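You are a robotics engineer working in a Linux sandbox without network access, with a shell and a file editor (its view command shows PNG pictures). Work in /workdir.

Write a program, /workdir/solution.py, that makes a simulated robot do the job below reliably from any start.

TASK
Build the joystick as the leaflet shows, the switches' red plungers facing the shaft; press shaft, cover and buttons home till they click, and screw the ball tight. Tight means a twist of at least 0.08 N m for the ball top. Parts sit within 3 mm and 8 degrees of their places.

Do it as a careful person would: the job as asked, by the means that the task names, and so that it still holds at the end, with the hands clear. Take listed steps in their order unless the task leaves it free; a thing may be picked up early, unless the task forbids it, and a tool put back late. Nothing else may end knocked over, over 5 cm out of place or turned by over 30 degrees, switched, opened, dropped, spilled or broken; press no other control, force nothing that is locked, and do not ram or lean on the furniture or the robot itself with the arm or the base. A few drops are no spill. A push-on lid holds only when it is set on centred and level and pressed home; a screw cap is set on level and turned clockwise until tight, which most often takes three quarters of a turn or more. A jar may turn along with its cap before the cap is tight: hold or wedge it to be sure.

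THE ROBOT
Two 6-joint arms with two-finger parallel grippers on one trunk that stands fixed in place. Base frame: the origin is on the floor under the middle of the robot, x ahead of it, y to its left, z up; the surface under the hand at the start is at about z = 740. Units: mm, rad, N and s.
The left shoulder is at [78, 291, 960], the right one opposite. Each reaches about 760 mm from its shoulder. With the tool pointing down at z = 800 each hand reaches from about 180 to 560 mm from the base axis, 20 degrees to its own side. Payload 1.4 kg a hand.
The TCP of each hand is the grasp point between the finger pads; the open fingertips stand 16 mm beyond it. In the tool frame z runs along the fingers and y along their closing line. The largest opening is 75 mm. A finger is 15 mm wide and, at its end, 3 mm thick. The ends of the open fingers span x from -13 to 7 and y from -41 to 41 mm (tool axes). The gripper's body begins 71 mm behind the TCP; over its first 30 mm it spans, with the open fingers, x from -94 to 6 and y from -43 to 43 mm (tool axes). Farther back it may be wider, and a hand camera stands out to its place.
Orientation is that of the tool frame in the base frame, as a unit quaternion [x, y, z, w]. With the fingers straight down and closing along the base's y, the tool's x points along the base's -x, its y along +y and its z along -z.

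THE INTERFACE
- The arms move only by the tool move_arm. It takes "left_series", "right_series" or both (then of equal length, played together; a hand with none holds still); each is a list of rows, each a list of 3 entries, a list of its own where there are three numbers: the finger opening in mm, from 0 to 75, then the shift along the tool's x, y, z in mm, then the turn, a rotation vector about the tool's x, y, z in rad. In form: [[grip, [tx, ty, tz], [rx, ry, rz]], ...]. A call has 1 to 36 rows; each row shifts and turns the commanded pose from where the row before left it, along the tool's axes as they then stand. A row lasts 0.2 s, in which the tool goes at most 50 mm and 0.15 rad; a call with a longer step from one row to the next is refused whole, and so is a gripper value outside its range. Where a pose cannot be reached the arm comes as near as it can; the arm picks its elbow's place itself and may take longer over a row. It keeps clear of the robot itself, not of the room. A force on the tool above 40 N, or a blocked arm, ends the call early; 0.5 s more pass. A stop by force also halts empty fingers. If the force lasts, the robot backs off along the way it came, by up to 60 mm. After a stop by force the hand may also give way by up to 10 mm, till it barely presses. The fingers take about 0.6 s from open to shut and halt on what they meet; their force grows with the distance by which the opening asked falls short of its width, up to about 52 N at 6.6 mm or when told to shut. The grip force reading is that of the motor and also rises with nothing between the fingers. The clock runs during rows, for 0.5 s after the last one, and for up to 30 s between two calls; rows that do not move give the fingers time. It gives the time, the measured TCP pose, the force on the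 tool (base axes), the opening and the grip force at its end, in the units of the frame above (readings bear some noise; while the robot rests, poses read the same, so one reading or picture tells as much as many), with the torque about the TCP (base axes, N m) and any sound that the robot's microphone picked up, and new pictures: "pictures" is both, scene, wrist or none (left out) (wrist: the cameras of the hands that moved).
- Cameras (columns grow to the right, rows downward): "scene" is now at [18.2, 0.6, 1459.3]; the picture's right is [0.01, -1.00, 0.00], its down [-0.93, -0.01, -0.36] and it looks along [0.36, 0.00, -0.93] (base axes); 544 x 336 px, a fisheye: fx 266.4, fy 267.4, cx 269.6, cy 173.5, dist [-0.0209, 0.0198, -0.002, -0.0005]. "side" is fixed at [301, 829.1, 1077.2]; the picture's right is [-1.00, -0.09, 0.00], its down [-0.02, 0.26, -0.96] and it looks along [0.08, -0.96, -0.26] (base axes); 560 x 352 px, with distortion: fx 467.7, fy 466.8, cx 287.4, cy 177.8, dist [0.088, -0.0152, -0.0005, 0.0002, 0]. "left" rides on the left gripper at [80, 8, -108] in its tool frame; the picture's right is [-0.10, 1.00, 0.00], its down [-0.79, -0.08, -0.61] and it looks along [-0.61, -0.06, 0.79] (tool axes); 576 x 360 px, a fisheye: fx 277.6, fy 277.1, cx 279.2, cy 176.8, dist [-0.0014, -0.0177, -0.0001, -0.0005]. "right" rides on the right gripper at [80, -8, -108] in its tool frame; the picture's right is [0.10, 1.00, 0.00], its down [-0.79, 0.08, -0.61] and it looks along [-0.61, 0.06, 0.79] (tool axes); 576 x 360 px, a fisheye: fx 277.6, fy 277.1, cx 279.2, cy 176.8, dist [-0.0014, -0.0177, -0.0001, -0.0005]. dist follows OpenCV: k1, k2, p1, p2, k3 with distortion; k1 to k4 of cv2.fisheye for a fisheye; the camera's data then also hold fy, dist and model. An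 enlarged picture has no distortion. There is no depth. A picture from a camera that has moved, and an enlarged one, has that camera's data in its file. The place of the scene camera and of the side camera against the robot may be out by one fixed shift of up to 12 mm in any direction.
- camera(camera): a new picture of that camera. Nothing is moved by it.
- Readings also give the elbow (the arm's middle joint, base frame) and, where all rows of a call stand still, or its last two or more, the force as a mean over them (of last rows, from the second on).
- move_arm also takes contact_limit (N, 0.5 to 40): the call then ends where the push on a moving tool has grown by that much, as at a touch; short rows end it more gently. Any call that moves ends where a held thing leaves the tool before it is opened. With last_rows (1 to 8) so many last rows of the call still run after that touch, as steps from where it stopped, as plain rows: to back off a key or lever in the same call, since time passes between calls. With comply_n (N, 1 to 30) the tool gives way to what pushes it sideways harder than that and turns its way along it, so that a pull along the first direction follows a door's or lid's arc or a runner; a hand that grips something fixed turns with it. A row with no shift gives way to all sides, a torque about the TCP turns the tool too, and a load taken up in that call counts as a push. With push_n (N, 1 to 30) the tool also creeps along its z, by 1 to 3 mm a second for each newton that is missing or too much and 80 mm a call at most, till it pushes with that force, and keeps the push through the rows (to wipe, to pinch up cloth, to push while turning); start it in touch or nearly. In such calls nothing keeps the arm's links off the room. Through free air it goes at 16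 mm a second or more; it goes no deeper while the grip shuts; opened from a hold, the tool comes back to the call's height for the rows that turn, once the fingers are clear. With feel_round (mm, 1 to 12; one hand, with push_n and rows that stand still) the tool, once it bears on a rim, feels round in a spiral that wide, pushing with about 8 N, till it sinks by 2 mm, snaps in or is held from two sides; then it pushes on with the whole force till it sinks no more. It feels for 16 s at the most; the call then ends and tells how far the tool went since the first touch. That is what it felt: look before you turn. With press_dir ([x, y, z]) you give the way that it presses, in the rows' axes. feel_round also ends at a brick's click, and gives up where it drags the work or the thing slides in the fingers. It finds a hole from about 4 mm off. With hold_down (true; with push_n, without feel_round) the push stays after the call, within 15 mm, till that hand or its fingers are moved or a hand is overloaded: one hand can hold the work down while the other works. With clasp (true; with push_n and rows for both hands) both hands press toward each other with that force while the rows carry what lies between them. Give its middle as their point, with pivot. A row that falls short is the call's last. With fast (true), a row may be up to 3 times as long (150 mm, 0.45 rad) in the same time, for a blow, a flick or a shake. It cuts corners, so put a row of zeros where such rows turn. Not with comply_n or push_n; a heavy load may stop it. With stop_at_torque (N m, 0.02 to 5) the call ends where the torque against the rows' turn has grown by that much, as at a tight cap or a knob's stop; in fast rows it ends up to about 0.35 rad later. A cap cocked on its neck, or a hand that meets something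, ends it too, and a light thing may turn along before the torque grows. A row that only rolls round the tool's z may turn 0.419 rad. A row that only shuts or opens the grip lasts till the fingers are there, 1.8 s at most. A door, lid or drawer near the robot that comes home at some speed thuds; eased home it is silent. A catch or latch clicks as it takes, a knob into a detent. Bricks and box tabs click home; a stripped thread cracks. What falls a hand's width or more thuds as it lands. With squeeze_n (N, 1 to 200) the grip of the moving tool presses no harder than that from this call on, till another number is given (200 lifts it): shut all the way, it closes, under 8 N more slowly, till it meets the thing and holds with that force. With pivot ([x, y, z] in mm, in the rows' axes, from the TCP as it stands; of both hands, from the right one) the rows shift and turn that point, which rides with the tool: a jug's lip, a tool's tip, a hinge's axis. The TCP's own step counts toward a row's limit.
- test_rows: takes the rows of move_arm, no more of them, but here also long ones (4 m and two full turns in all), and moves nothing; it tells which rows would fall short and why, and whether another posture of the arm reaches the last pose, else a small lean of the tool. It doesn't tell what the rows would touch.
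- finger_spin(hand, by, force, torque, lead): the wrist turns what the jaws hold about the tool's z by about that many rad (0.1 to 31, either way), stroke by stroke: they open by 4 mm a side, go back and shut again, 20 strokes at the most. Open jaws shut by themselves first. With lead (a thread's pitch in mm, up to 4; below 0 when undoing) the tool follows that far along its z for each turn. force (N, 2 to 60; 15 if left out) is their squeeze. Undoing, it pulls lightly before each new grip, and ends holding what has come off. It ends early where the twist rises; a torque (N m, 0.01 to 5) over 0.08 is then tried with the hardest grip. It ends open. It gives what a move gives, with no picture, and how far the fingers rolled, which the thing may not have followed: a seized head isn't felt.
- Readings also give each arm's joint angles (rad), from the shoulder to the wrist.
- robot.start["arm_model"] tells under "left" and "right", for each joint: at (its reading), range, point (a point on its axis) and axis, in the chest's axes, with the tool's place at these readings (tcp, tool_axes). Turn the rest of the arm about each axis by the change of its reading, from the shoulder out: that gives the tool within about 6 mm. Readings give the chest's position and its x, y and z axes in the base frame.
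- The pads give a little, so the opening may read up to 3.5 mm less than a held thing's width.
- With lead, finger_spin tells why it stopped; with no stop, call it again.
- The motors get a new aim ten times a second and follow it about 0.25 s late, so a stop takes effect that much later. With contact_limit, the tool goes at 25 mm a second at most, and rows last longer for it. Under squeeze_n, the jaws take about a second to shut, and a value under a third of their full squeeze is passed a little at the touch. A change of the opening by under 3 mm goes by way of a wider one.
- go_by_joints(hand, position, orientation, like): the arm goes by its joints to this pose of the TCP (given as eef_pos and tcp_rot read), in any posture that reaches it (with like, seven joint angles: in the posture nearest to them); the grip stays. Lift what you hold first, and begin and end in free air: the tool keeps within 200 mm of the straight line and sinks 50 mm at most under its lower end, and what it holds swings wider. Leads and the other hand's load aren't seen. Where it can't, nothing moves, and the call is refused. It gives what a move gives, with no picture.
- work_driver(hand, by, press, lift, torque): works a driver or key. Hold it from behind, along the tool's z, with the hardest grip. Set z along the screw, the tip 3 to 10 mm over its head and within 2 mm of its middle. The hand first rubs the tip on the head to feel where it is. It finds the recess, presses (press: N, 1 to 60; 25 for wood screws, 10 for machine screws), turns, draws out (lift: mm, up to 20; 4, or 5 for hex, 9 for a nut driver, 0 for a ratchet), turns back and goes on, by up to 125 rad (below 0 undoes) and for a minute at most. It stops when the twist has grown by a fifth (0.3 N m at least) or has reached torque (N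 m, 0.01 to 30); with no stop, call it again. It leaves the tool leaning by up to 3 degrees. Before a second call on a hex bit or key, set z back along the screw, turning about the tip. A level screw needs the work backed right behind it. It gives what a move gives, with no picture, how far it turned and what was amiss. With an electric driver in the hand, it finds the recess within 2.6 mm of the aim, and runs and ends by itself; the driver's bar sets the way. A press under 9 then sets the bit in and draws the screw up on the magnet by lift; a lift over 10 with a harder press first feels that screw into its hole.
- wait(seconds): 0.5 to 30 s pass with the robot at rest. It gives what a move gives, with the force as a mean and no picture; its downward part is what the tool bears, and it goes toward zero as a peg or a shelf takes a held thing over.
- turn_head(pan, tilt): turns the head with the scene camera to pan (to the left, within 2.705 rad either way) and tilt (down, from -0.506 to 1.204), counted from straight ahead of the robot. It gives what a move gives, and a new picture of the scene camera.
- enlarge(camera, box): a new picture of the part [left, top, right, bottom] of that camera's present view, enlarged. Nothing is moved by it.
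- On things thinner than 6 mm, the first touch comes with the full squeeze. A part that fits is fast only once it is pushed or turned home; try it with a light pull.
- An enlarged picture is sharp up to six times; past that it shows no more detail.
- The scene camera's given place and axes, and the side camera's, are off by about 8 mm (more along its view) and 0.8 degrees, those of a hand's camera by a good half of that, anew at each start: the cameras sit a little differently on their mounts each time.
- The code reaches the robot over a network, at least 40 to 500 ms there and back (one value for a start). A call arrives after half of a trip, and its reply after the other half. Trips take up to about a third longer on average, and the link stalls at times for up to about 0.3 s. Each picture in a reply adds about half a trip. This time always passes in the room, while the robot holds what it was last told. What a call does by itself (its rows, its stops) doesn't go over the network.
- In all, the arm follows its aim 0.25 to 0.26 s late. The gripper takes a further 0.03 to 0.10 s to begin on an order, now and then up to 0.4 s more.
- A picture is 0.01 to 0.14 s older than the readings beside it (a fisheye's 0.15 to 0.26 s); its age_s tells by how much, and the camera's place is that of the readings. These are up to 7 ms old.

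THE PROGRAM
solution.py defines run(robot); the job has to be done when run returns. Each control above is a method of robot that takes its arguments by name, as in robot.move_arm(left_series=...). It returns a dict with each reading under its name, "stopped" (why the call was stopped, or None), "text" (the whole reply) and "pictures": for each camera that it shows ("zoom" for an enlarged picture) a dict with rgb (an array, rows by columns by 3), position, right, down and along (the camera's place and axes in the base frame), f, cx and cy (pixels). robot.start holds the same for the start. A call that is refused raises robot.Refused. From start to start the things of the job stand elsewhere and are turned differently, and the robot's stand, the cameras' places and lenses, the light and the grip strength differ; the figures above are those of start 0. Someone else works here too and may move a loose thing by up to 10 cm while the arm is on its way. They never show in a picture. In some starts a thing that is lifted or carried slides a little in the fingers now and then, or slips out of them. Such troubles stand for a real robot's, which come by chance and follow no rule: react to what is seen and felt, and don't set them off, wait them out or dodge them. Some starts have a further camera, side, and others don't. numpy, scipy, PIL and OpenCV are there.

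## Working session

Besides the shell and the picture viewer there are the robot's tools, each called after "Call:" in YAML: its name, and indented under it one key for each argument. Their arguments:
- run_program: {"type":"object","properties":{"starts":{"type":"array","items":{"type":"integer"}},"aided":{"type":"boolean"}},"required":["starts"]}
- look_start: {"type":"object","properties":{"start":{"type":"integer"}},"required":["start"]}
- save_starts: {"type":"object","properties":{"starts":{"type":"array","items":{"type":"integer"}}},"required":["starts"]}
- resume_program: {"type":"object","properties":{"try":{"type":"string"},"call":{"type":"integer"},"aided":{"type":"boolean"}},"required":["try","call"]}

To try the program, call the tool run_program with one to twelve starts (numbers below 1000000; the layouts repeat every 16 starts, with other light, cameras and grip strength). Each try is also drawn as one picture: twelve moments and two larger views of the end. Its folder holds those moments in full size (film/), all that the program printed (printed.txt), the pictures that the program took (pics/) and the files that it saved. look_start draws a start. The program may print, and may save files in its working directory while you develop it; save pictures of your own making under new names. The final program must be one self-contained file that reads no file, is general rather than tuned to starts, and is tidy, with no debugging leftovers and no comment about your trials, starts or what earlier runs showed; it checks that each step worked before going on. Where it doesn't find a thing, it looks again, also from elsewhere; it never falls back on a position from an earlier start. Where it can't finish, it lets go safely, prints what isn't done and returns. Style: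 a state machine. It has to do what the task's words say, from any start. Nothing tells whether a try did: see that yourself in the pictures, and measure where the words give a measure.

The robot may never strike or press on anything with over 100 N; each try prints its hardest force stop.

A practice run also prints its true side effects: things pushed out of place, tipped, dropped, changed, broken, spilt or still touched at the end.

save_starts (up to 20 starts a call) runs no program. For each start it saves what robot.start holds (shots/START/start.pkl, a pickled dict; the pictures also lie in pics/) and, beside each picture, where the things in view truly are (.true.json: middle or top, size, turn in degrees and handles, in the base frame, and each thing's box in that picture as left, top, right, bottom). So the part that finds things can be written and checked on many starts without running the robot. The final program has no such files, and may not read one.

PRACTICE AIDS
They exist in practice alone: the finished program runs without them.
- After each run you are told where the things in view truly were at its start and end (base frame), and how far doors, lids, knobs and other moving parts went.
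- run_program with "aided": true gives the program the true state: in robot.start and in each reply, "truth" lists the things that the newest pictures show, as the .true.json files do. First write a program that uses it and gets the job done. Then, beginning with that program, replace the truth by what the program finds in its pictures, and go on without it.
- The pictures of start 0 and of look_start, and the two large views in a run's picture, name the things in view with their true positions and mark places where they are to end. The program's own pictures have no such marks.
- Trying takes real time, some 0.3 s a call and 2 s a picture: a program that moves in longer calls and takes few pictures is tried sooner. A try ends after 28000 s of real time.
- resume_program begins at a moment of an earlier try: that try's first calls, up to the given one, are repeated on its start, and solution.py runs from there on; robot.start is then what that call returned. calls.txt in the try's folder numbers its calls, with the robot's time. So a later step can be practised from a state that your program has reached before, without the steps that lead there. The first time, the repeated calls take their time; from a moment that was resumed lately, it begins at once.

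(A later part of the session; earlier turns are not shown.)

Call:
resume_program:
  try: "020_start0"
  call: 115
  aided: true

```text
start 0: the program crashed; ended at 474 s after 76 calls; force stops 0; side effects: js cover is still touched; picture: runs/022_start0/film.png
truly, at the start (base frame, mm): joystick base middle [356.0, 22.0, 756.0], turned -113.0 degrees; micro switch middle [246.0, -57.0, 745.0], turned 68.0 degrees; micro switch middle [225.0, -131.0, 745.0], turned 61.0 degrees; micro switch middle [498.0, 88.0, 745.0], turned 84.0 degrees; micro switch middle [212.0, 12.0, 745.0], turned -93.0 degrees; actuator ring middle [476.0, -25.0, 746.0], turned -29.0 degrees; dust sleeve middle [334.0, -97.0, 756.0], turned -6.0 degrees; steel shaft middle [411.0, -91.0, 791.0], turned -89.0 degrees; joystick cover middle [430.0, 205.0, 764.0], turned 142.0 degrees; fire button middle [231.0, 74.0, 754.0], turned -118.0 degrees; fire button middle [248.0, 221.0, 754.0], turned -172.0 degrees; ball top middle [296.0, -184.0, 757.0], turned 57.0 degrees; parts holder middle [412.0, -118.0, 748.0], turned -89.0 degrees; address label middle [463.0, 385.0, 815.0], turned -90.0 degrees; label feeder middle [507.0, 385.0, 777.0], turned -90.0 degrees; leaflet middle [657.0, 70.0, 873.0], turned -96.0 degrees
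truly, at the end (base frame, mm): joystick base middle [356.0, 22.0, 756.0], turned -113.0 degrees; micro switch middle [391.0, 4.0, 769.0], turned -114.0 degrees; micro switch middle [351.0, 28.0, 769.0], turned 67.0 degrees; micro switch middle [360.0, -4.0, 769.0], turned 157.0 degrees; micro switch middle [383.0, 36.0, 769.0], turned -24.0 degrees; actuator ring middle [371.0, 16.0, 770.0], turned -98.0 degrees; dust sleeve middle [334.0, -97.0, 756.0], turned -6.0 degrees; steel shaft middle [371.0, 16.0, 797.0], turned -115.0 degrees; joystick cover middle [353.0, 24.0, 804.0], turned -113.0 degrees; fire button middle [231.0, 74.0, 754.0], turned -118.0 degrees; fire button middle [248.0, 221.0, 754.0], turned -172.0 degrees; ball top middle [296.0, -184.0, 757.0], turned 57.0 degrees; parts holder middle [412.0, -118.0, 748.0], turned -89.0 degrees; leaflet middle [657.0, 70.0, 873.0], turned -96.0 degrees; address label middle [463.0, 385.0, 815.0], turned -90.0 degrees; label feeder middle [507.0, 385.0, 777.0], turned -90.0 degrees
truly, parts that move: brown mailer right inner wall turns from 90 (shut) to 0 (open) degrees: 0 at the start, 0 to 0 on the way, 0 at the end; brown mailer right wall top turns from 90 (shut) to 0 (open) degrees: 0 at the start, 0 to 0 on the way, 0 at the end; brown mailer right front ear turns from 90 (shut) to 0 (open) degrees: -0 at the start, -0 to -0 on the way, -0 at the end; brown mailer right outer wall turns from 90 (shut) to 0 (open) degrees: -0 at the start, -0 to -0 on the way, -0 at the end
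heck ring 0.82 [ 0.5  0.2  1.7 -0.3  0.8  0. ]
   T [('joystick base', [356.0, 22.0, 756.0], -113.0, 0, [740.0, 773.0]), ('micro switch', [391.0, 4.0, 769.0], -114.0, 0, [764.0, 774.0]), ('micro switch', [351.0, 28.0, 769.0], 67.0, 0, [764.0, 774.0]), ('micro switch', [360.0, -4.0, 769.0], 157.0, 0, [764.0, 774.0]), ('micro switch', [383.0, 36.0, 769.0], -24.0, 0, [764.0, 774.0]), ('actuator ring', [371.0, 16.0, 770.0], -98.0, 0, [764.0, 776.0]), ('steel shaft', [371.0, 16.0, 797.0], -115.0, 0, [752.0, 843.0])]
== choose call 177 clock 436 real 362
177 plan cover left (0.0, 16.0, 43) 0.0 0.92 [428.  209.7 740. ]
== fetch call 177 clock 436 real 364
180 see cover 0.93 302 [-0.1  0.3 -2.9 -0.1  0.1  0.3]
182 see cover 0.91 154 [-0.4  1.2 -1.5  0.1  0.2  0.4]
183 down [ 1.1 -0.8  0.  -0.1 -0.1  0. ] [-1.9  7.4 -2.5  2.2  1.6  5.5]
184 grip 42.7 43.8 [ 0.9 -0.4  0.1 -0.1 -0.   0.1]
185 lifted 42.7 [-1.1  1.2 -3.6]
== carry call 185 clock 458 real 390
== align call 186 clock 464 real 400
187 load cover 0.76 0.97 578 [ 0.8 -0.8  0.1  0.8 -0.2  0. ] [ 0.8 -0.2  1.5  0.2  0.4 -0.1]
187 see base 0.82 137 [-0.2  0.8  0.  -0.1  0.1 -0. ]
189 load cover 0.77 0.96 580 [ 0.2 -0.3  0.1  0.3  0.1  0.1] [ 0.2  0.4  1.4 -0.6  0.7 -0.1]
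189 see base 0.7 165 [ 1.5  0.4  0.  -0.   0.1  0.1]
189 hover [-3.7  1.2 28.3  0.2 -0.1 -0.3] [ 0.2  7.4 -6.4  2.8 -1.4  4.7]
191 load cover 0.77 0.96 579 [-0.1 -0.1  0.1  0.   0.   0. ] [-0.1  0.5  1.3 -0.8  0.6 -0.1]
191 see base 0.55 166 [0.9 1.2 0.1 0.1 0.  0.2]
Traceback (most recent call last):
  File "solution.py", line 1657, in run
    R=Counted(robot);job,st=resume('020',115);reseat(job);job.base.pose[2,3]-=1;job.seat=job.step.seat;job.run(job.align)
                                                                                                       ~~~~~~~^^^^^^^^^^^
  File "solution.py", line 1371, in run
    state = state()
  File "solution.py", line 1529, in align
    self.look_at_seat()
    ~~~~~~~~~~~~~~~~~^^
  File "solution.py", line 1515, in look_at_seat
    self.goal = self.see(arm, self.base, view) @ self.seat
                ~~~~~~~~^^^^^^^^^^^^^^^^^^^^^^
  File "solution.py", line 1396, in see
    raise Trouble(f"the {thing.kind.name} is not where it was")
<run_path>.Trouble: the base is not where it was
```

```bash
cd /workdir && ls && wc -l src/*.py
```

```text
__pycache__
an1.py
an2.py
an3.py
an4.py
an5.py
an6.py
an7.py
b1.py
b2.py
build.sh
bundle.py
cal1.py
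cal2.pkl
cal2.py
cal3.pkl
cal3.py
cal4.py
cal5.py
cal6.pkl
cal6.py
cal7.py
cal8.py
cal9.pkl
cal9.py
dev.py
dev0.py
dump.py
ed.py
exp_a.py
exp_arm.py
go.py
hooks.py
kin.py
kin0.py
lib0.py
lib1.py
mont.py
pics
pl1.py
runs
shots
solution.py
src
start0
sv1.py
sv2.py
sv3.py
sv4.py
t1.py
  239 src/a_geom.py
  120 src/b_kin.py
  165 src/c_parts.py
  242 src/d_vision.py
  243 src/e_world.py
  176 src/f_plan.py
  131 src/g_arm.py
  270 src/h_job.py
 1586 total
```

```bash
cd /workdir && cat src/h_job.py
```

```text
# ----------------------------------------------------------------------------
# The job: a state machine in which each state returns the next one
# ----------------------------------------------------------------------------


@dataclass(eq=False)
class Step:
    name: str
    kind: Kind
    seat: np.ndarray  # in the base's frame
    entry: float  # how far above its seat the part can first catch on something
    press: float = 0.0  # the force that clicks it home
    drop: float = 0.0  # how far above its seat it is let go
    part: Thing = None


def build_steps():
    return [*[Step(f"switch {k + 1}", SWITCH, seat, 9.5) for k, seat in enumerate(SWITCH_SEATS)],
            Step("shaft", SHAFT, pose([*AXIS, 13]), 11.5, press=30),
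            Step("ring", RING, pose([*AXIS, SOCKET_TOP]), 78.5, drop=12),
            Step("cover", COVER, pose([0, 0, 13]), 25, press=30),
            *[Step(f"button {k + 1}", BUTTON, pose([*hole, 29.5]), 17.5, press=30)
              for k, hole in enumerate(BUTTON_HOLES)],
            Step("sleeve", SLEEVE, pose([*AXIS, 62]), 41),
            Step("ball", BALL, pose([*AXIS, 93]), 10)]


class Job:
    def __init__(self, robot):
        self.robot, self.world = robot, World()
        self.arms = {hand: Arm(robot, self.world, hand) for hand in SIDES}
        self.base = self.world.the(BASE)
        self.world.the(SHAFT).sit(self.world.the(HOLDER), SHAFT_IN_HOLDER)
        self.steps = build_steps()
        self.scene = None
        self.step = self.part = self.plan = self.arm = None

    def run(self, state):
        while state:
            checkpoint(self, state)  #D
            state = state()

    # -- looking --

    def look_from_head(self):
        for arm in self.arms.values():
            arm.park()
        back = inverse(camera_pose(self.scene))
        tiles = []
        for x in (290, 570):
            for y in (-270, 10, 290):
                box = zoom_box(self.scene, apply(back, [x, y, TABLE]), 0.22)
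                tiles.append(self.robot.enlarge(camera="scene", box=box)["pictures"]["zoom"])
        survey = Survey(self.world, top_view(tiles))
        survey.run()
        log("survey", survey.view, [(t.shape, Fit(self.world.expect(survey.view, t)[0])) for t in self.world.standing()], [t.kind.name for t in self.world.things if t.pose is None])  #D

    def see(self, arm, thing, view):
        """Where a standing thing is according to this view."""
        world, picture = self.world, view.picture
        own = picture.blockers
        picture.blockers = own + placed(world.solids_near(thing), inverse(world.camera(view)))
        fit = world.find(view, thing)
        log("see", view, [(thing.shape, fit)], thing.kind.name, round(fit.score, 2), fit.count, difference(world.camera(view) @ fit.pose, thing.pose) * DEG)  #D
        if fit.score < GOOD_FIT:
            raise Trouble(f"the {thing.kind.name} is not where it was")
        seen = world.learn(view, thing, thing.shape, fit)
        picture.blockers = own
        return seen

    def see_load(self, arm, view):
        """Measure how the held part sits in the fingers, and let it hide what is behind it."""
        kind, picture = arm.load.kind, view.picture
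        tool = self.world.expect(view, None)[0]
        expected = tool @ arm.held
        fit, slid = (picture.search(kind.shape, expected, spread_of(tool, shift, turn), expected[:3, 2], kind.period, 6)
                     for shift, turn in (([1.2, 0.5, 0.06], [0.01, 0.02, 0.015]),
                                         ([3, 0.5, 5], [0.01, 0.1, 0.03])))
        step = difference(inverse(tool) @ slid.pose, arm.held)
        scores = fit.score, slid.score  #D
        if slid.score > fit.score + 0.04 and (abs(step[2]) > 2.2 or abs(step[4]) > 0.05):
            fit = slid
        log("load", view, [(kind.shape, fit)], kind.name, *scores, fit.count, difference(inverse(tool) @ fit.pose, arm.held) * DEG, step * DEG)  #D
        if fit.score < 0.45:
            raise Trouble(f"the {kind.name} is not seen in the fingers")
        arm.held = inverse(tool) @ fit.pose
        picture.blockers = picture.blockers + placed(kind.shape.solids, fit.pose)

    def sight(self, arm, thing):
        """Look at a thing from high above, which also ties this arm to the head's view."""
        away = (thing.pose[:3, 3] - swivel_point(arm.side)) * [1, 1, 0]
        stand = swivel_point(arm.side) + away * min(1, 400 / norm(away)) + UP * -70
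        self.use(arm).travel(hand_down(stand, math.atan2(away[1], away[0])), 75)
        self.see(arm, thing, arm.view(thing.pose[:3, 3], 110))

    def use(self, arm):
        for other in self.arms.values():
            if other is not arm:
                other.park()
        self.arm = arm
        return arm

    # -- states --

    def prepare(self):
        for arm in self.arms.values():
            arm.resync(hand_down([230, 430 * arm.side, 950]))
            arm.parked = True
            arm.calibrate()
        self.scene = self.robot.turn_head(pan=0.0, tilt=1.05)["pictures"]["scene"]
        return self.survey

    def survey(self):
        self.look_from_head()
        for arm in self.arms.values():
            self.sight(arm, self.base)
        return self.choose

    def choose(self):
        todo = [step for step in self.steps if step.part is None]
        if not todo:
            return None
        self.step = step = todo[0]
        targets = turned(step.kind, self.base.pose @ shifted(step.seat, UP * step.drop))
        options = [(plan, part) for part in self.world.all(step.kind) if part.host is not self.base
                   for plan in islice(Transfer(self.world, part, part.place, targets).plans(), 1)]
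        if not options or min(plan.cost for plan, _ in options) > 4.5 and step.kind is not SHAFT:
            self.step = None
            options = [(plan, part) for part in self.world.all(step.kind) if part.host is not self.base
                       for plan in islice(relay_plans(self.world, part, targets[0]), 1)]
        self.plan, self.part = min(options, key=lambda option: option[0].cost)
        log("plan", None, [], step.name, self.plan.hand, self.plan.hold.point, round(lean(self.plan.grasp @ pose(matrix=FLIP)), 2), round(self.plan.cost, 2), self.part.place[:3, 3])  #D
        return self.fetch

    def fetch(self):
        part, plan = self.part, self.plan
        arm, carrier = self.use(self.arms[plan.hand]), part.host or part
        clutter = Clutter(self.world, part)
        gap = clutter.opening(part.place @ plan.grasp, plan.hold.width)[0]
        above = part.kind.height - plan.hold.point[2] + 24
        arm.travel(shifted(part.place @ plan.grasp, UP * above), min(75, gap + 16))
        self.see(arm, carrier, arm.view(part.place[:3, 3], 45 if carrier.kind.margin else 80))
        arm.grip = gap
        miss = arm.ease(shifted(part.place @ plan.grasp, UP * (above - 10)))
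        self.see(arm, carrier, arm.view(part.place[:3, 3], 25 if carrier.kind.margin else 80))
        for _ in range(3):
            miss = arm.ease(part.place @ plan.grasp)
            log("down", None, [], miss * DEG, arm.droop * 1e3)  #D
            if np.abs(miss[:3]).max() < 1.3:
                break
        arm.set_grip(0)
        log("grip", None, [], arm.gap, plan.hold.width, difference(arm.tool, part.place @ plan.grasp) * DEG)  #D
        arm.load, arm.held = part, inverse(arm.tool) @ part.place
        arm.held = shifted(arm.held, [0, -apply(arm.held, plan.hold.point)[1], 0])
        part.lose()
        arm.play(arm.line(shifted(arm.tool, UP * 20), 4) + arm.droop)
        log("lifted", None, [], arm.gap, arm.force)  #D
        return self.carry if self.step else self.set_down

    def set_down(self):
        arm, part, target = self.arm, self.part, self.plan.target
        arm.travel(shifted(target, UP * 20) @ inverse(arm.held))
        self.see_load(arm, arm.view(apply(arm.tool, arm.held[:3, 3]), 45))
        arm.ease(shifted(target, UP * -2) @ inverse(arm.held), learn=False)
        self.world.put(part, pose([*(arm.tool @ arm.held)[:2, 3], TABLE], yaw=heading(arm.tool @ arm.held)), 3, 0.1)
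        arm.set_grip(Clutter(self.world, part).opening(arm.tool, self.plan.hold.width)[0])
        arm.load = None
        arm.ease(shifted(arm.tool, UP * 30), 5, learn=False)
        self.see(arm, part, arm.view(part.pose[:3, 3], 45))
        return self.choose

    def carry(self):
        arm, step = self.arm, self.step
        seat = inverse(self.base.pose) @ self.plan.target @ pose(UP * -step.drop)
        self.seat = seat
        arm.travel(shifted(self.base.pose @ seat, UP * (step.entry + 18)) @ inverse(arm.held))
        return self.align

    def look_at_seat(self):
        """Measure the held part and its seat in one picture."""
        arm = self.arm
        middle = arm.tool @ arm.held @ [0, 0, arm.load.kind.height / 3, 1]
        view = arm.view(middle[:3], 95 if arm.load.kind is COVER else 60)
        self.see_load(arm, view)
        self.goal = self.see(arm, self.base, view) @ self.seat

    def miss(self):
        return difference(self.arm.tool @ self.arm.held, self.goal)

    def above_seat(self, height, aside=(0, 0)):
        """The tool's pose that has the held part so high above its seat."""
        return shifted(self.goal, [*aside, height]) @ inverse(self.arm.held)

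    def align(self):
        arm, entry = self.arm, self.step.entry
        self.look_at_seat()
        for _ in range(3):
            arm.ease(self.above_seat(entry + 5))
            self.look_at_seat()
            log("hover", None, [], self.miss() * DEG, arm.droop * 1e3)  #D
            if norm(self.miss()[:2]) < 1.3:
                break
        return self.insert

    def insert(self):
        arm, step = self.arm, self.step
        for aside in [(0, 0), (0, 0), *circle(1.2, count=5)]:
            arm.ease(self.above_seat(step.entry - 3, aside), 1.5, learn=False)
            arm.push(self.above_seat(step.entry - 3, aside), 2.5)
            log("peck", None, [], self.miss() * DEG, arm.force)  #D
            if self.miss()[2] < step.entry - 2.2:
                return self.lower
            arm.ease(self.above_seat(step.entry + 4, aside))
            self.look_at_seat()
        raise Trouble(f"the {step.name} does not go in")

    def lower(self):
        arm, step = self.arm, self.step
        arm.ease(self.above_seat(step.drop), 2.0, learn=False)
        log("lowered", None, [], self.miss() * DEG, arm.force)  #D
        if not step.drop:
            arm.push(self.above_seat(0), 4)
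        self.look_at_seat()
        log("seen", None, [], self.miss() * DEG, arm.force)  #D
        return self.screw if step.kind is BALL else self.press if step.press else self.release

    def screw(self):
        return None

    def press(self):
        arm, step = self.arm, self.step
        tool = arm.tool
        for force in (10, 16, 22, 28, 33):
            arm.push(tool, force)
            log("press", None, [], force, self.miss() * DEG, arm.force)  #D
            if "click" in arm.reply["text"]:
                break
        arm.push(arm.tool, 1)
        self.look_at_seat()
        log("seen", None, [], self.miss() * DEG, arm.force)  #D
        return self.release

    def release(self):
        arm, step = self.arm, self.step
        gap = Clutter(self.world).opening(arm.tool, self.plan.hold.width)[0]
        arm.set_grip(gap)
        arm.load = None
        arm.ease(shifted(arm.tool, UP * (step.entry - step.drop + 12)), 5, learn=False)
        return self.check

    def check(self):
        arm, step, part = self.arm, self.step, self.part
        view = arm.view(apply(self.base.pose, self.seat[:3, 3]), 80 if part.kind is COVER else 45)
        back, picture = inverse(self.world.camera(view)), view.picture
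        expected = back @ self.base.pose @ self.seat
        own = picture.blockers
        picture.blockers = own + placed(part.kind.shape.solids, expected)
        try:
            seat = self.see(arm, self.base, view) @ self.seat
        except Trouble:
            seat = self.base.pose @ self.seat
        expected = inverse(self.world.camera(view)) @ seat
        picture.blockers = own
        spread = spread_of(expected, [0.5, 0.5, 4], [0.02, 0.02, 0.03])
        fit = picture.search(part.kind.shape, expected, spread, expected[:3, 2], part.kind.period)
        log("check", view, [(part.kind.shape, fit)], step.name, fit.score, difference(inverse(expected) @ fit.pose, pose()) * DEG)  #D
        part.sit(self.base, self.seat)
        step.part = part
        truth(self.robot)  #D
        return self.choose
```

```bash
cd /workdir && cat src/g_arm.py && cat hooks.py go.py build.sh ed.py
```

```text
# ----------------------------------------------------------------------------
# An arm with its gripper and camera
# ----------------------------------------------------------------------------

DITHER = FRICTION * [1, 1, -1, -1, -1, 1]


class Trouble(Exception):
    """A step did not go as planned."""


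class Arm:
    def __init__(self, robot, world, hand):
        self.robot, self.world, self.hand, self.side = robot, world, hand, SIDES[hand]
        self.take(robot.start)
        self.aim, self.grip, self.droop = self.q, 75.0, np.zeros(6)
        self.whole = robot.start["pictures"][hand]
        self.mount = inverse(forward(self.side, self.q)) @ camera_pose(self.whole)
        self.load = self.held = None
        self.parked = False

    def take(self, reply):
        self.reply = reply
        self.q = read_joints(self.hand, reply)
        self.gap = reply[self.hand + "_finger_gap"]
        self.force = np.array(reply[self.hand + "_wrist_force"])

    @property
    def tool(self):
        return forward(self.side, self.q + self.world.joint_errors(self.hand, self.q))

    def joints(self, tool):
        """What the joints will read when the tool truly has this pose."""
        q = joints_for(self.side, tool)
        if np.isnan(q).any():
            raise Trouble("a pose is out of reach")
        return q - self.world.joint_errors(self.hand, q)

    def rows(self, start, end, count=1):
        """The fewest rows that lead from one set of joint angles to another."""
        tools = [forward(self.side, q) for q in np.linspace(start, end, count + 1)]
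        steps = [inverse(a) @ b for a, b in zip(tools, tools[1:])]
        rows = [[self.grip, step[:3, 3].tolist(), rotvec(step[:3, :3]).tolist()] for step in steps]
        excess = max(max(norm(shift) / 45, norm(turn) / 0.14) for _, shift, turn in rows)
        return rows if excess <= 1 else self.rows(start, end, math.ceil(count * excess))

    def play(self, aims, **options):
        """Command these joint angles one after the other."""
        rows = []
        for aim in np.clip(aims, JOINT_LOW + 0.005, JOINT_HIGH - 0.005):
            rows += self.rows(self.aim, aim)
            self.aim = aim
        for first in range(0, len(rows), 36):
            series = {self.hand + "_series": rows[first:first + 36]}
            self.take(self.robot.move_arm(**series, **options))
            if self.reply["stopped"] or "out of reach" in self.reply["text"]:
                self.aim = self.q
                raise Trouble(self.reply["stopped"] or "the arm fell short")

    def resync(self, tool):
        """Go to a pose in free air such that the commanded pose is known again."""
        self.aim = self.joints(tool)
        read = forward(self.side, self.aim)
        self.take(self.robot.go_by_joints(
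            hand=self.hand, position=read[:3, 3].tolist(),
            orientation=Rotation.from_matrix(read[:3, :3]).as_quat().tolist()))

    def line(self, tool, count):
        """Joint angles in so many steps along the straight line to a pose."""
        start = self.tool
        step = difference(tool, start)
        return np.array([self.joints(nudged(start, step * (k + 1) / count)) for k in range(count)])

    def travel(self, tool, grip=None):
        """Go to a pose over all that is in the way."""
        self.parked = False
        load = placed([self.load.shape.envelope], self.held) if self.load else ()
        self.grip = self.grip if grip is None else grip
        path = route(self.world, self.hand, self.q, self.joints(tool), max(self.gap, self.grip), load)
        self.play([q + self.droop for q in path + path[-1:]])

    def ease(self, tool, speed=2.5, learn=True):
        """Go straight to a pose; a dying dither keeps friction from holding the joints back."""
        step = difference(tool, self.tool)
        path = self.line(tool, max(5, math.ceil(norm(step[:3]) / speed + norm(step[3:]) / 0.05)))
        sizes = [2.0] * (len(path) - 2) + [1.8, 1.6, 1.4, 1.2, 1.0, 0.7, 0, 0]
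        self.play([path[min(k, len(path) - 1)] + self.droop + DITHER * size * (-1) ** (len(sizes) - k)
                   for k, size in enumerate(sizes)])
        if learn:
            self.droop += 0.5 * np.clip(path[-1] - self.q, -FRICTION, FRICTION)
        return difference(self.tool, tool)

    def push(self, tool, force):
        """Push straight down with a force, the tool being at about this pose."""
        q = self.joints(tool)
        aim = q + self.droop - force * jacobian(self.side, q)[2] / STIFFNESS
        self.play([*np.linspace(self.aim, aim, 4)[1:],
                   *[aim + DITHER * size for size in (1.6, -1.6, 1.4, -1.2, 0.8, 0)]])

    def set_grip(self, grip):
        self.grip = float(np.clip(grip, 0, 75))
        self.play([self.aim] * 3)

    def park(self):
        if not self.parked:
            self.travel(hand_down([230, 430 * self.side, 950], 0.0))
            self.parked = True

    def calibrate(self):
        """Learn how the camera sits from where it sees the fingers."""
        for grip, radius in ((75, 62), (36, 42)):
            self.set_grip(grip)
            view = self.view(apply(self.tool, [0, 0, 8]), radius)
            view.picture.blockers = []
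            shape = finger_outline(self.gap)
            expected, _, spread = self.world.expect(view, None)
            fit = view.picture.search(shape, expected, spread, expected[:3, 2], tries=8)
            log("calibrate", view, [(shape, fit)], self.hand, fit.score)  #D
            if fit.score > GOOD_FIT:
                self.world.learn(view, None, shape, fit)

    def view(self, point, radius):
        """An enlarged picture round a point, with the fingers marked as hiding things."""
        trim = self.world.trims[self.hand][:6]
        direction = apply(inverse(self.tool @ nudged(self.mount, trim)), point)
        box = zoom_box(self.whole, direction, radius / norm(direction))
        picture = Picture(self.robot.enlarge(camera=self.hand, box=box)["pictures"]["zoom"])
        turn = forward(self.side, self.q)[:3, :3].T @ picture.read[:3, :3]
        mount = pose(self.mount[:3, 3], turn)
        picture.blockers = placed(finger_solids(round(self.gap)), inverse(nudged(mount, trim)))
        return View(self.hand, picture, mount, self.q)
import pickle,time,os,glob,sys
np.set_printoptions(precision=1,suppress=True,linewidth=170)
DEG=np.array([1,1,1,57.3,57.3,57.3])
class Counted:
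    Refused=Exception
    def __init__(s,r): s.r=r;s.n=0;s.start=r.start;s.Refused=r.Refused;s.truth={};s.clock=0
    def __getattr__(s,k):
        f=getattr(s.r,k)
        def g(**kw):
            s.n+=1;r=f(**kw);s.clock=r.get('clock',s.clock);s.last=r
            if 'truth' in r and r['truth']: s.truth=r['truth']
            odd=[l for l in r['text'].split('\n') if 'joints allow' not in l and not l.startswith(('left_','right_','chest','head','clock')) and l.strip()]
            if k not in('enlarge','test_rows','turn_head') and odd: print('   !',s.n,k,' | '.join(odd)[:400])
            return r
        return g
R=None;T0=time.time();LOGN=[0]
def log(tag,view,items,*a):
    LOGN[0]+=1;name=''
    if view is not None:
        pic=view.picture;name=f'v{R.n:03d}_{tag}'
        im=np.clip(255*(pic.rgb[...,::-1]/255.)**(1/1.4),0,255).astype(np.uint8).copy()
        for k,(sh,fit) in enumerate(items):
            P,_=pic.visible_edges(sh,fit.pose)
            for x,y in pic.pixels(apply(fit.pose,P)): cv2.circle(im,(int(x*16),int(y*16)),12,[(0,255,255),(255,0,255),(0,255,0)][k%3],-1,cv2.LINE_AA,4)
        cv2.imwrite(name+'.jpg',im)
        if tag!='survey': pickle.dump(dict(rgb=cv2.imencode('.png',pic.rgb)[1],f=pic.focal,centre=pic.centre,read=pic.read,blockers=pic.blockers,mount=view.mount,joints=view.joints,camera=view.camera,poses=[f.pose for _,f in items],a=a),open(name+'.pkl','wb'))
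    print(f'{R.n:3d} {tag}',*[round(x,2) if isinstance(x,float) else x for x in a],flush=True)
KINDS={k.name:k for k in KIT}
class Pk(pickle.Pickler):
    def persistent_id(s,o):
        if isinstance(o,Kind): return ('kind',o.name)
        if isinstance(o,Counted): return ('robot',)
        if isinstance(o,type) and o.__module__==Job.__module__: return ('cls',o.__name__)
class Un(pickle.Unpickler):
    def persistent_load(s,p): return KINDS[p[1]] if p[0]=='kind' else R if p[0]=='robot' else globals()[p[1]]
def checkpoint(job,state):
    print(f'== {state.__name__} call {R.n} clock {R.clock:.0f} real {time.time()-T0:.0f}',flush=True)
    with open(f's{R.n:03d}.state','wb') as f: Pk(f).dump((job,state.__name__))
def resume(folder,n):
    job,name=Un(open(glob.glob(f'/workdir/runs/{folder}*/s{n:03d}.state')[0],'rb')).load();R.n=n
    return job,getattr(job,name)
def truth(R):
    if 'truth' not in R.start: return
    b=[t for t in R.truth if t['name']=='joystick base']
    c=b[0]['centre'] if b else None
    print('   T',[(t['name'],t['centre'],t['yaw'],t['tilt'],t['foot_top_z']) for t in R.truth if c is None or norm(np.subtract(t['centre'],c)[:2])<60])
def reseat(job):
    for st,new in zip(job.steps,build_steps()):
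        st.seat,st.entry,st.drop,st.press=new.seat,new.entry,new.drop,new.press
        if st.part and st.kind is SWITCH: st.part.seat=new.seat
def run(robot):
    global R
    R=Counted(robot);job,st=resume('020',115);reseat(job);job.base.pose[2,3]-=1;job.seat=job.step.seat;job.run(job.align)
#!/bin/bash
# usage: build.sh [extra files]
cd /workdir; python3 - "$@" <<'P'
import sys,glob
open('solution.py','w').write('\n\n'.join(open(f).read() for f in sorted(glob.glob('src/[a-z]_*.py'))+sys.argv[1:]))
P
python3 -m py_compile solution.py
def sub(f,a,b):
    f=f if '.' in f else [x for x in __import__('glob').glob('/workdir/src/*.py') if x.split('/')[-1][0]==f][0]
    s=open(f).read();assert s.count(a)==1,(f,s.count(a),a);open(f,'w').write(s.replace(a,b))
```

```bash
cd /workdir && cat src/a_geom.py src/b_kin.py
```

```text
import heapq
import math
from dataclasses import dataclass, field
from functools import cached_property, lru_cache
from itertools import islice

import cv2
import numpy as np
from scipy.spatial import ConvexHull, cKDTree
from scipy.spatial.transform import Rotation

# ----------------------------------------------------------------------------
# Poses: 4 x 4 matrices, lengths in mm, angles in rad
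# ----------------------------------------------------------------------------

UP = np.array([0.0, 0.0, 1.0])


def rot(vector):
    return cv2.Rodrigues(np.asarray(vector, float))[0]


def rotvec(matrix):
    return Rotation.from_matrix(matrix).as_rotvec()


def pose(position=(0, 0, 0), matrix=None, yaw=0.0):
    out = np.eye(4)
    out[:3, :3] = rot(UP * yaw) if matrix is None else matrix
    out[:3, 3] = position
    return out


def inverse(p):
    return np.linalg.inv(p)


def apply(p, points):
    return np.asarray(points, float) @ p[:3, :3].T + p[:3, 3]


def shifted(p, by):
    out = np.array(p)
    out[..., :3, 3] += by
    return out


def nudged(p, step):
    """The pose shifted by step[:3] and turned about its own origin by step[3:]."""
    return pose(p[:3, 3] + step[:3], rot(step[3:]) @ p[:3, :3])


def difference(a, b):
    """The step that nudges pose b into pose a."""
    return np.r_[a[:3, 3] - b[:3, 3], rotvec(a[:3, :3] @ b[:3, :3].T)]


def heading(p):
    return math.atan2(p[1, 0] - p[0, 1], p[0, 0] + p[1, 1])


def lean(p):
    return math.acos(np.clip(p[2, 2], -1, 1))


def wrap(angle, period=2 * math.pi):
    return (angle + period / 2) % period - period / 2


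def swing(a, b):
    """The least rotation that turns direction a into direction b."""
    axis = np.cross(a, b)
    size = np.linalg.norm(axis)
    return rot(axis * math.atan2(size, np.dot(a, b)) / max(size, 1e-12))


def norm(v):
    return float(np.linalg.norm(v))


# ----------------------------------------------------------------------------
# Shapes: the edges that a camera sees of a thing, and the solids that hide them
# ----------------------------------------------------------------------------


def circle(radius, centre=(0, 0), count=24):
    a = np.arange(count) * 2 * math.pi / count
    return np.c_[np.cos(a), np.sin(a)] * radius + centre


def rectangle(width, depth, centre=(0, 0), corner=0.0):
    points = []
    for k, (sx, sy) in enumerate([(1, 1), (-1, 1), (-1, -1), (1, -1)]):
        for a in np.linspace(0, math.pi / 2, 5 if corner else 1) + k * math.pi / 2:
            points.append([sx * (width / 2 - corner) + corner * math.cos(a),
                           sy * (depth / 2 - corner) + corner * math.sin(a)])
    return np.array(points) + centre


def at_height(outline, z):
    return np.c_[outline, np.full(len(outline), float(z))]


def hull(points):
    """The planes (outward normal, offset) round these points."""
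    return np.unique(ConvexHull(points).equations.round(5), axis=0)


def outside(points, solids):
    """How far each point is outside the nearest of the convex solids."""
    return np.min([(planes[:, :-1] @ points.T + planes[:, -1:]).max(0) for planes in solids], 0)


def placed(solids, place):
    back = inverse(place)
    return [planes @ back for planes in solids]


def hidden(points, eye, solids, skin=0.25):
    """Which points have one of the convex solids between them and the eye."""
    out = np.zeros(len(points), bool)
    rays = eye - points
    for planes in solids:
        depth = points @ planes[:, :3].T + planes[:, 3] + skin
        rate = rays @ planes[:, :3].T
        rate[np.abs(rate) < 1e-9] = 1e-9
        cross = -depth / rate
        enter = np.where(rate < 0, cross, 0).max(1)
        leave = np.where(rate > 0, cross, 1).min(1)
        out |= np.maximum(enter, 0) < np.minimum(leave, 1)
    return out


class Shape:
    def __init__(self, spacing):
        self.spacing = spacing
        self.points = np.zeros((0, 3))
        self.tangents = np.zeros((0, 3))
        self.cones = []
        self.balls = []
        self.solids = []

    def line(self, a, b):
        a, b = np.array(a, float), np.array(b, float)
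        count = max(1, round(norm(b - a) / self.spacing))
        along = (np.arange(count)[:, None] + 0.5) / count
        self.points = np.r_[self.points, a + along * (b - a)]
        self.tangents = np.r_[self.tangents, np.tile((b - a) / norm(b - a), (count, 1))]

    def lines(self, corners):
        for a, b in zip(corners, corners[1:]):
            self.line(a, b)

    def loop(self, outline, z):
        self.lines(at_height(np.r_[outline, outline[:1]], z))

    def ring(self, radius, z, centre=(0, 0)):
        unit = circle(1, count=max(10, round(2 * math.pi * radius / self.spacing)))
        self.points = np.r_[self.points, at_height(unit * radius + centre, z)]
        self.tangents = np.r_[self.tangents, at_height(unit[:, ::-1] * [-1, 1], 0)]

    def solid(self, outline, bottom, top):
        self.solids.append(hull(np.r_[at_height(outline, bottom), at_height(outline, top)]))

    def block(self, width, depth, bottom, top, centre=(0, 0), corner=0.0, foot=True):
        outline = rectangle(width, depth, centre, corner)
        self.solid(outline, bottom, top)
        self.loop(outline, top)
        if foot:
            self.loop(outline, bottom)
        for x, y in rectangle(width - 2 * corner, depth - 2 * corner, centre):
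            self.cones.append((x, y, corner, bottom, corner, top))

    def cone(self, low, high, centre=(0, 0), rims=(True, True)):
        """A piece of a turned part from (radius, z) low to (radius, z) high."""
        self.cones.append((*centre, *low, *high))
        self.solids.append(hull(np.concatenate(
            [at_height(circle(r, centre, 20), z) for r, z in (low, high)])))
        for (r, z), drawn in zip((low, high), rims):
            if drawn:
                self.ring(r, z, centre)

    def add(self, other, place, edges=True):
        self.solids += placed(other.solids, place)
        if edges:
            self.points = np.r_[self.points, apply(place, other.points)]
            self.tangents = np.r_[self.tangents, other.tangents @ place[:3, :3].T]
            for x, y, r0, z0, r1, z1 in other.cones:
                x, y, z = apply(place, [x, y, 0])
                self.cones.append((x, y, r0, z0 + z, r1, z1 + z))
            self.balls += [(apply(place, centre), radius) for centre, radius in other.balls]
        return self

    @cached_property
    def skin(self):
        """Points spread over the surface, for keeping clear of it."""
        rim = np.concatenate([self.edges(eye)[0] for eye in np.r_[np.eye(3), -np.eye(3)] * 1e3])
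        step = float(np.clip(np.ptp(rim, axis=0).max() / 30, 3, 14))
        grid = np.mgrid[tuple(slice(a, b + step, step) for a, b in zip(rim.min(0), rim.max(0)))]
        grid = grid.reshape(3, -1).T
        points = [rim]
        for planes in self.solids:
            depths = grid @ planes[:, :3].T + planes[:, 3]
            depth, normals = depths.max(1), planes[depths.argmax(1), :3]
            near = np.abs(depth) <= step / 2
            points.append(grid[near] - depth[near, None] * normals[near])
        points = np.concatenate(points)
        return points[np.unique((points / step).round(), axis=0, return_index=True)[1]]

    @cached_property
    def envelope(self):
        """A convex solid of few faces round the whole shape."""
        normals = np.r_[at_height(circle(1, count=12), 0), [UP, -UP]]
        return np.c_[normals, -(self.skin @ normals.T).max(0)]

    def edges(self, eye):
        """Points and directions of all edges and outlines for an eye there."""
        points, tangents = [self.points], [self.tangents]
        for x, y, r0, z0, r1, z1 in self.cones:
            reach = math.hypot(eye[0] - x, eye[1] - y)
            ratio = (r0 + (r1 - r0) * (eye[2] - z0) / (z1 - z0)) / max(reach, 1e-6)
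            if abs(ratio) >= 1:
                continue
            count = max(1, round((z1 - z0) / self.spacing))
            along = (np.arange(count)[:, None] + 0.5) / count
            for side in (1, -1) if r0 + r1 else (1,):
                a = math.atan2(eye[1] - y, eye[0] - x) + side * math.acos(ratio)
                low = np.array([x + r0 * math.cos(a), y + r0 * math.sin(a), z0])
                run = np.array([x + r1 * math.cos(a), y + r1 * math.sin(a), z1]) - low
                points.append(low + along * run)
                tangents.append(np.tile(run / norm(run), (count, 1)))
        for centre, radius in self.balls:
            away = norm(eye - centre)
            frame = swing(UP, (eye - centre) / away)
            unit = circle(1, count=round(2 * math.pi * radius / self.spacing))
            rim = radius * math.sqrt(max(1 - (radius / away) ** 2, 0))
            points.append(centre + at_height(unit * rim, radius ** 2 / away) @ frame.T)
            tangents.append(at_height(unit[:, ::-1] * [-1, 1], 0) @ frame.T)
        return np.concatenate(points), np.concatenate(tangents)
# ----------------------------------------------------------------------------
# Arm geometry. Joints: swivel, shoulder, elbow, wrist pitch, wrist side, roll
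# ----------------------------------------------------------------------------

SIDES = {"left": 1, "right": -1}
UPPER_ARM, FOREARM, WRIST = 264.0, (245.0, 60.0), 74.0
WRIST_TO_TCP = np.array([44.0, 0.0, 166.3])
FLIP = np.diag([-1.0, 1.0, -1.0])
JOINT_LOW = np.array([-1.6, -1.0, 0.45, -1.535, -1.5, -2.059])
JOINT_HIGH = np.array([1.6, 2.05, 3.0, 1.535, 1.5, 2.059])
STIFFNESS = np.array([80.0, 80.0, 80.0, 10.0, 10.0, 10.0]) * 1000  # N mm per rad
FRICTION = np.array([6, 14, 11, 8, 9, 7]) * 1e-3  # rad by which a joint trails its aim


def swivel_point(side):
    return np.array([60.0, 300.0 * side, 960.0])


def chain(side, q):
    """The tool's pose, and a point on each joint's axis with that axis."""
    swivel = rot(UP * q[0])
    across = swivel[:, 1]
    shoulder = swivel_point(side) + 20 * swivel[:, 0]
    elbow = shoulder + rot(across * q[1]) @ UP * UPPER_ARM
    fore = rot(across * (q[1] + q[2] - math.pi / 2)) @ swivel
    pitch = elbow + fore @ [FOREARM[0], 0, FOREARM[1]]
    link = rot(across * (q[1] + q[2] + q[3] - math.pi)) @ swivel
    wrist = pitch - link[:, 2] * WRIST
    hand = link @ rot([q[4], 0, 0])
    tool = hand @ rot(UP * q[5]) @ FLIP
    points = np.array([swivel_point(side), shoulder, elbow, pitch, wrist, wrist])
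    axes = np.array([UP, across, across, across, link[:, 0], hand[:, 2]])
    return pose(wrist + tool @ WRIST_TO_TCP, tool), points, axes


def forward(side, q):
    return chain(side, q)[0]


def jacobian(side, q):
    tool, points, axes = chain(side, q)
    return np.r_[np.cross(axes, tool[:3, 3] - points).T, axes.T]


def joints_for(side, tool):
    """The elbow-up joint angles of tool poses; NaN for those that are too far away."""
    wrist = tool[..., :3, 3] - tool[..., :3, :3] @ WRIST_TO_TCP - swivel_point(side)
    x, y, z = np.moveaxis(wrist, -1, 0)
    swivel = np.arctan2(y, x)
    m = np.moveaxis(tool[..., :3, :3] @ FLIP, (-2, -1), (0, 1))
    ahead = np.cos(swivel) * m[0] + np.sin(swivel) * m[1]
    across = np.cos(swivel) * m[1] - np.sin(swivel) * m[0]
    pitch = np.arctan2(ahead[2], m[2, 2])
    out = np.hypot(x, y) - 20 + WRIST * np.sin(pitch)
    up = z + WRIST * np.cos(pitch)
    fore = math.hypot(*FOREARM)
    cosine = (out ** 2 + up ** 2 - UPPER_ARM ** 2 - fore ** 2) / (2 * UPPER_ARM * fore)
    bend = np.arccos(np.where(np.abs(cosine) < 1, cosine, np.nan))
    shoulder = np.arctan2(out, up) - np.arctan2(fore * np.sin(bend), UPPER_ARM + fore * cosine)
    elbow = bend + math.atan2(FOREARM[1], FOREARM[0])
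    return np.stack([swivel, shoulder, elbow, pitch + math.pi - shoulder - elbow,
                     -np.arcsin(np.clip(across[2], -1, 1)), np.arctan2(across[0], across[1])], -1)


def hand_down(position, yaw=0.0, tilt=0.0):
    """Fingers down, the camera looking along yaw; tilt leans the fingertips that way."""
    return pose(position, rot(UP * yaw) @ rot([0, -tilt, 0]) @ FLIP)


def read_joints(hand, reply):
    """Joint angles from a reply, sharpened by the finer reading of the TCP's place."""
    side = SIDES[hand]
    a = reply[hand + "_joint angles"]
    q = np.array([-side * a[0], a[1], a[3], a[4], side * (a[5] - math.pi / 2), side * a[6]])
    lever = jacobian(side, q)[:3]
    miss = np.array(reply[hand + "_eef_pos"]) - forward(side, q)[:3, 3]
    return q + lever.T @ np.linalg.solve(lever @ lever.T + np.eye(3) * 150 ** 2, miss)


# ----------------------------------------------------------------------------
# The gripper, in the tool frame
# ----------------------------------------------------------------------------

TIP = 16.0
# Sections through a finger: z, its back edge's x, its inner and its outer face's y.
FINGER = [(TIP, -5.5, 0, 2.8), (-12, -31, 0.7, 7.6), (-37, -54, 2.1, 18), (-52, -98, 3, 26),
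          (-71, -98, 3, 26)]


def box(xs, ys, zs):
    return np.array([[x, y, z] for x in xs for y in ys for z in zs], float)


HAND_BOXES = [box((-98, 8), (-46, 46), (-57, -112)), box((-80, -8), (-36, 36), (-112, -280)),
              box((0, 96), (-22, 22), (-93, -124))]
HAND_SOLIDS = [hull(corners) for corners in HAND_BOXES]


@lru_cache
def finger_solids(gap):
    return [hull([[x, side * (gap / 2 + y), z] for z, back, *faces in pair
                  for x in (back, 5.3) for y in faces])
            for side in (1, -1) for pair in zip(FINGER, FINGER[1:])]


def gripper_corners(gap):
    return np.concatenate(HAND_BOXES + [box((back, 5.3), (-gap / 2 - y, gap / 2 + y), [z])
                                        for z, back, _, y in FINGER])


def finger_outline(gap):
    """The edges of the fingers that the hand's own camera sees against the table."""
    shape = Shape(1.0)
    for side in (1, -1):
        for corners in ([(4.88, 3.18, 13), (5.0, 7.55, -12), (5.1, 14.96, -30)],
                        [(4.87, 0.6, 15.3), (4.87, 2.2, 15.3)], [(3, 0, 15.3), (-4.1, 0, 15.3)],
                        [(-6.1, 0, 15), (-16.8, -0.08, 3), (-34.9, 1.02, -17)]):
            shape.spacing = max(0.4, norm(np.subtract(corners[0], corners[1])) / 14)
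            shape.lines([(x, side * (gap / 2 + y), z) for x, y, z in corners])
    return shape
```

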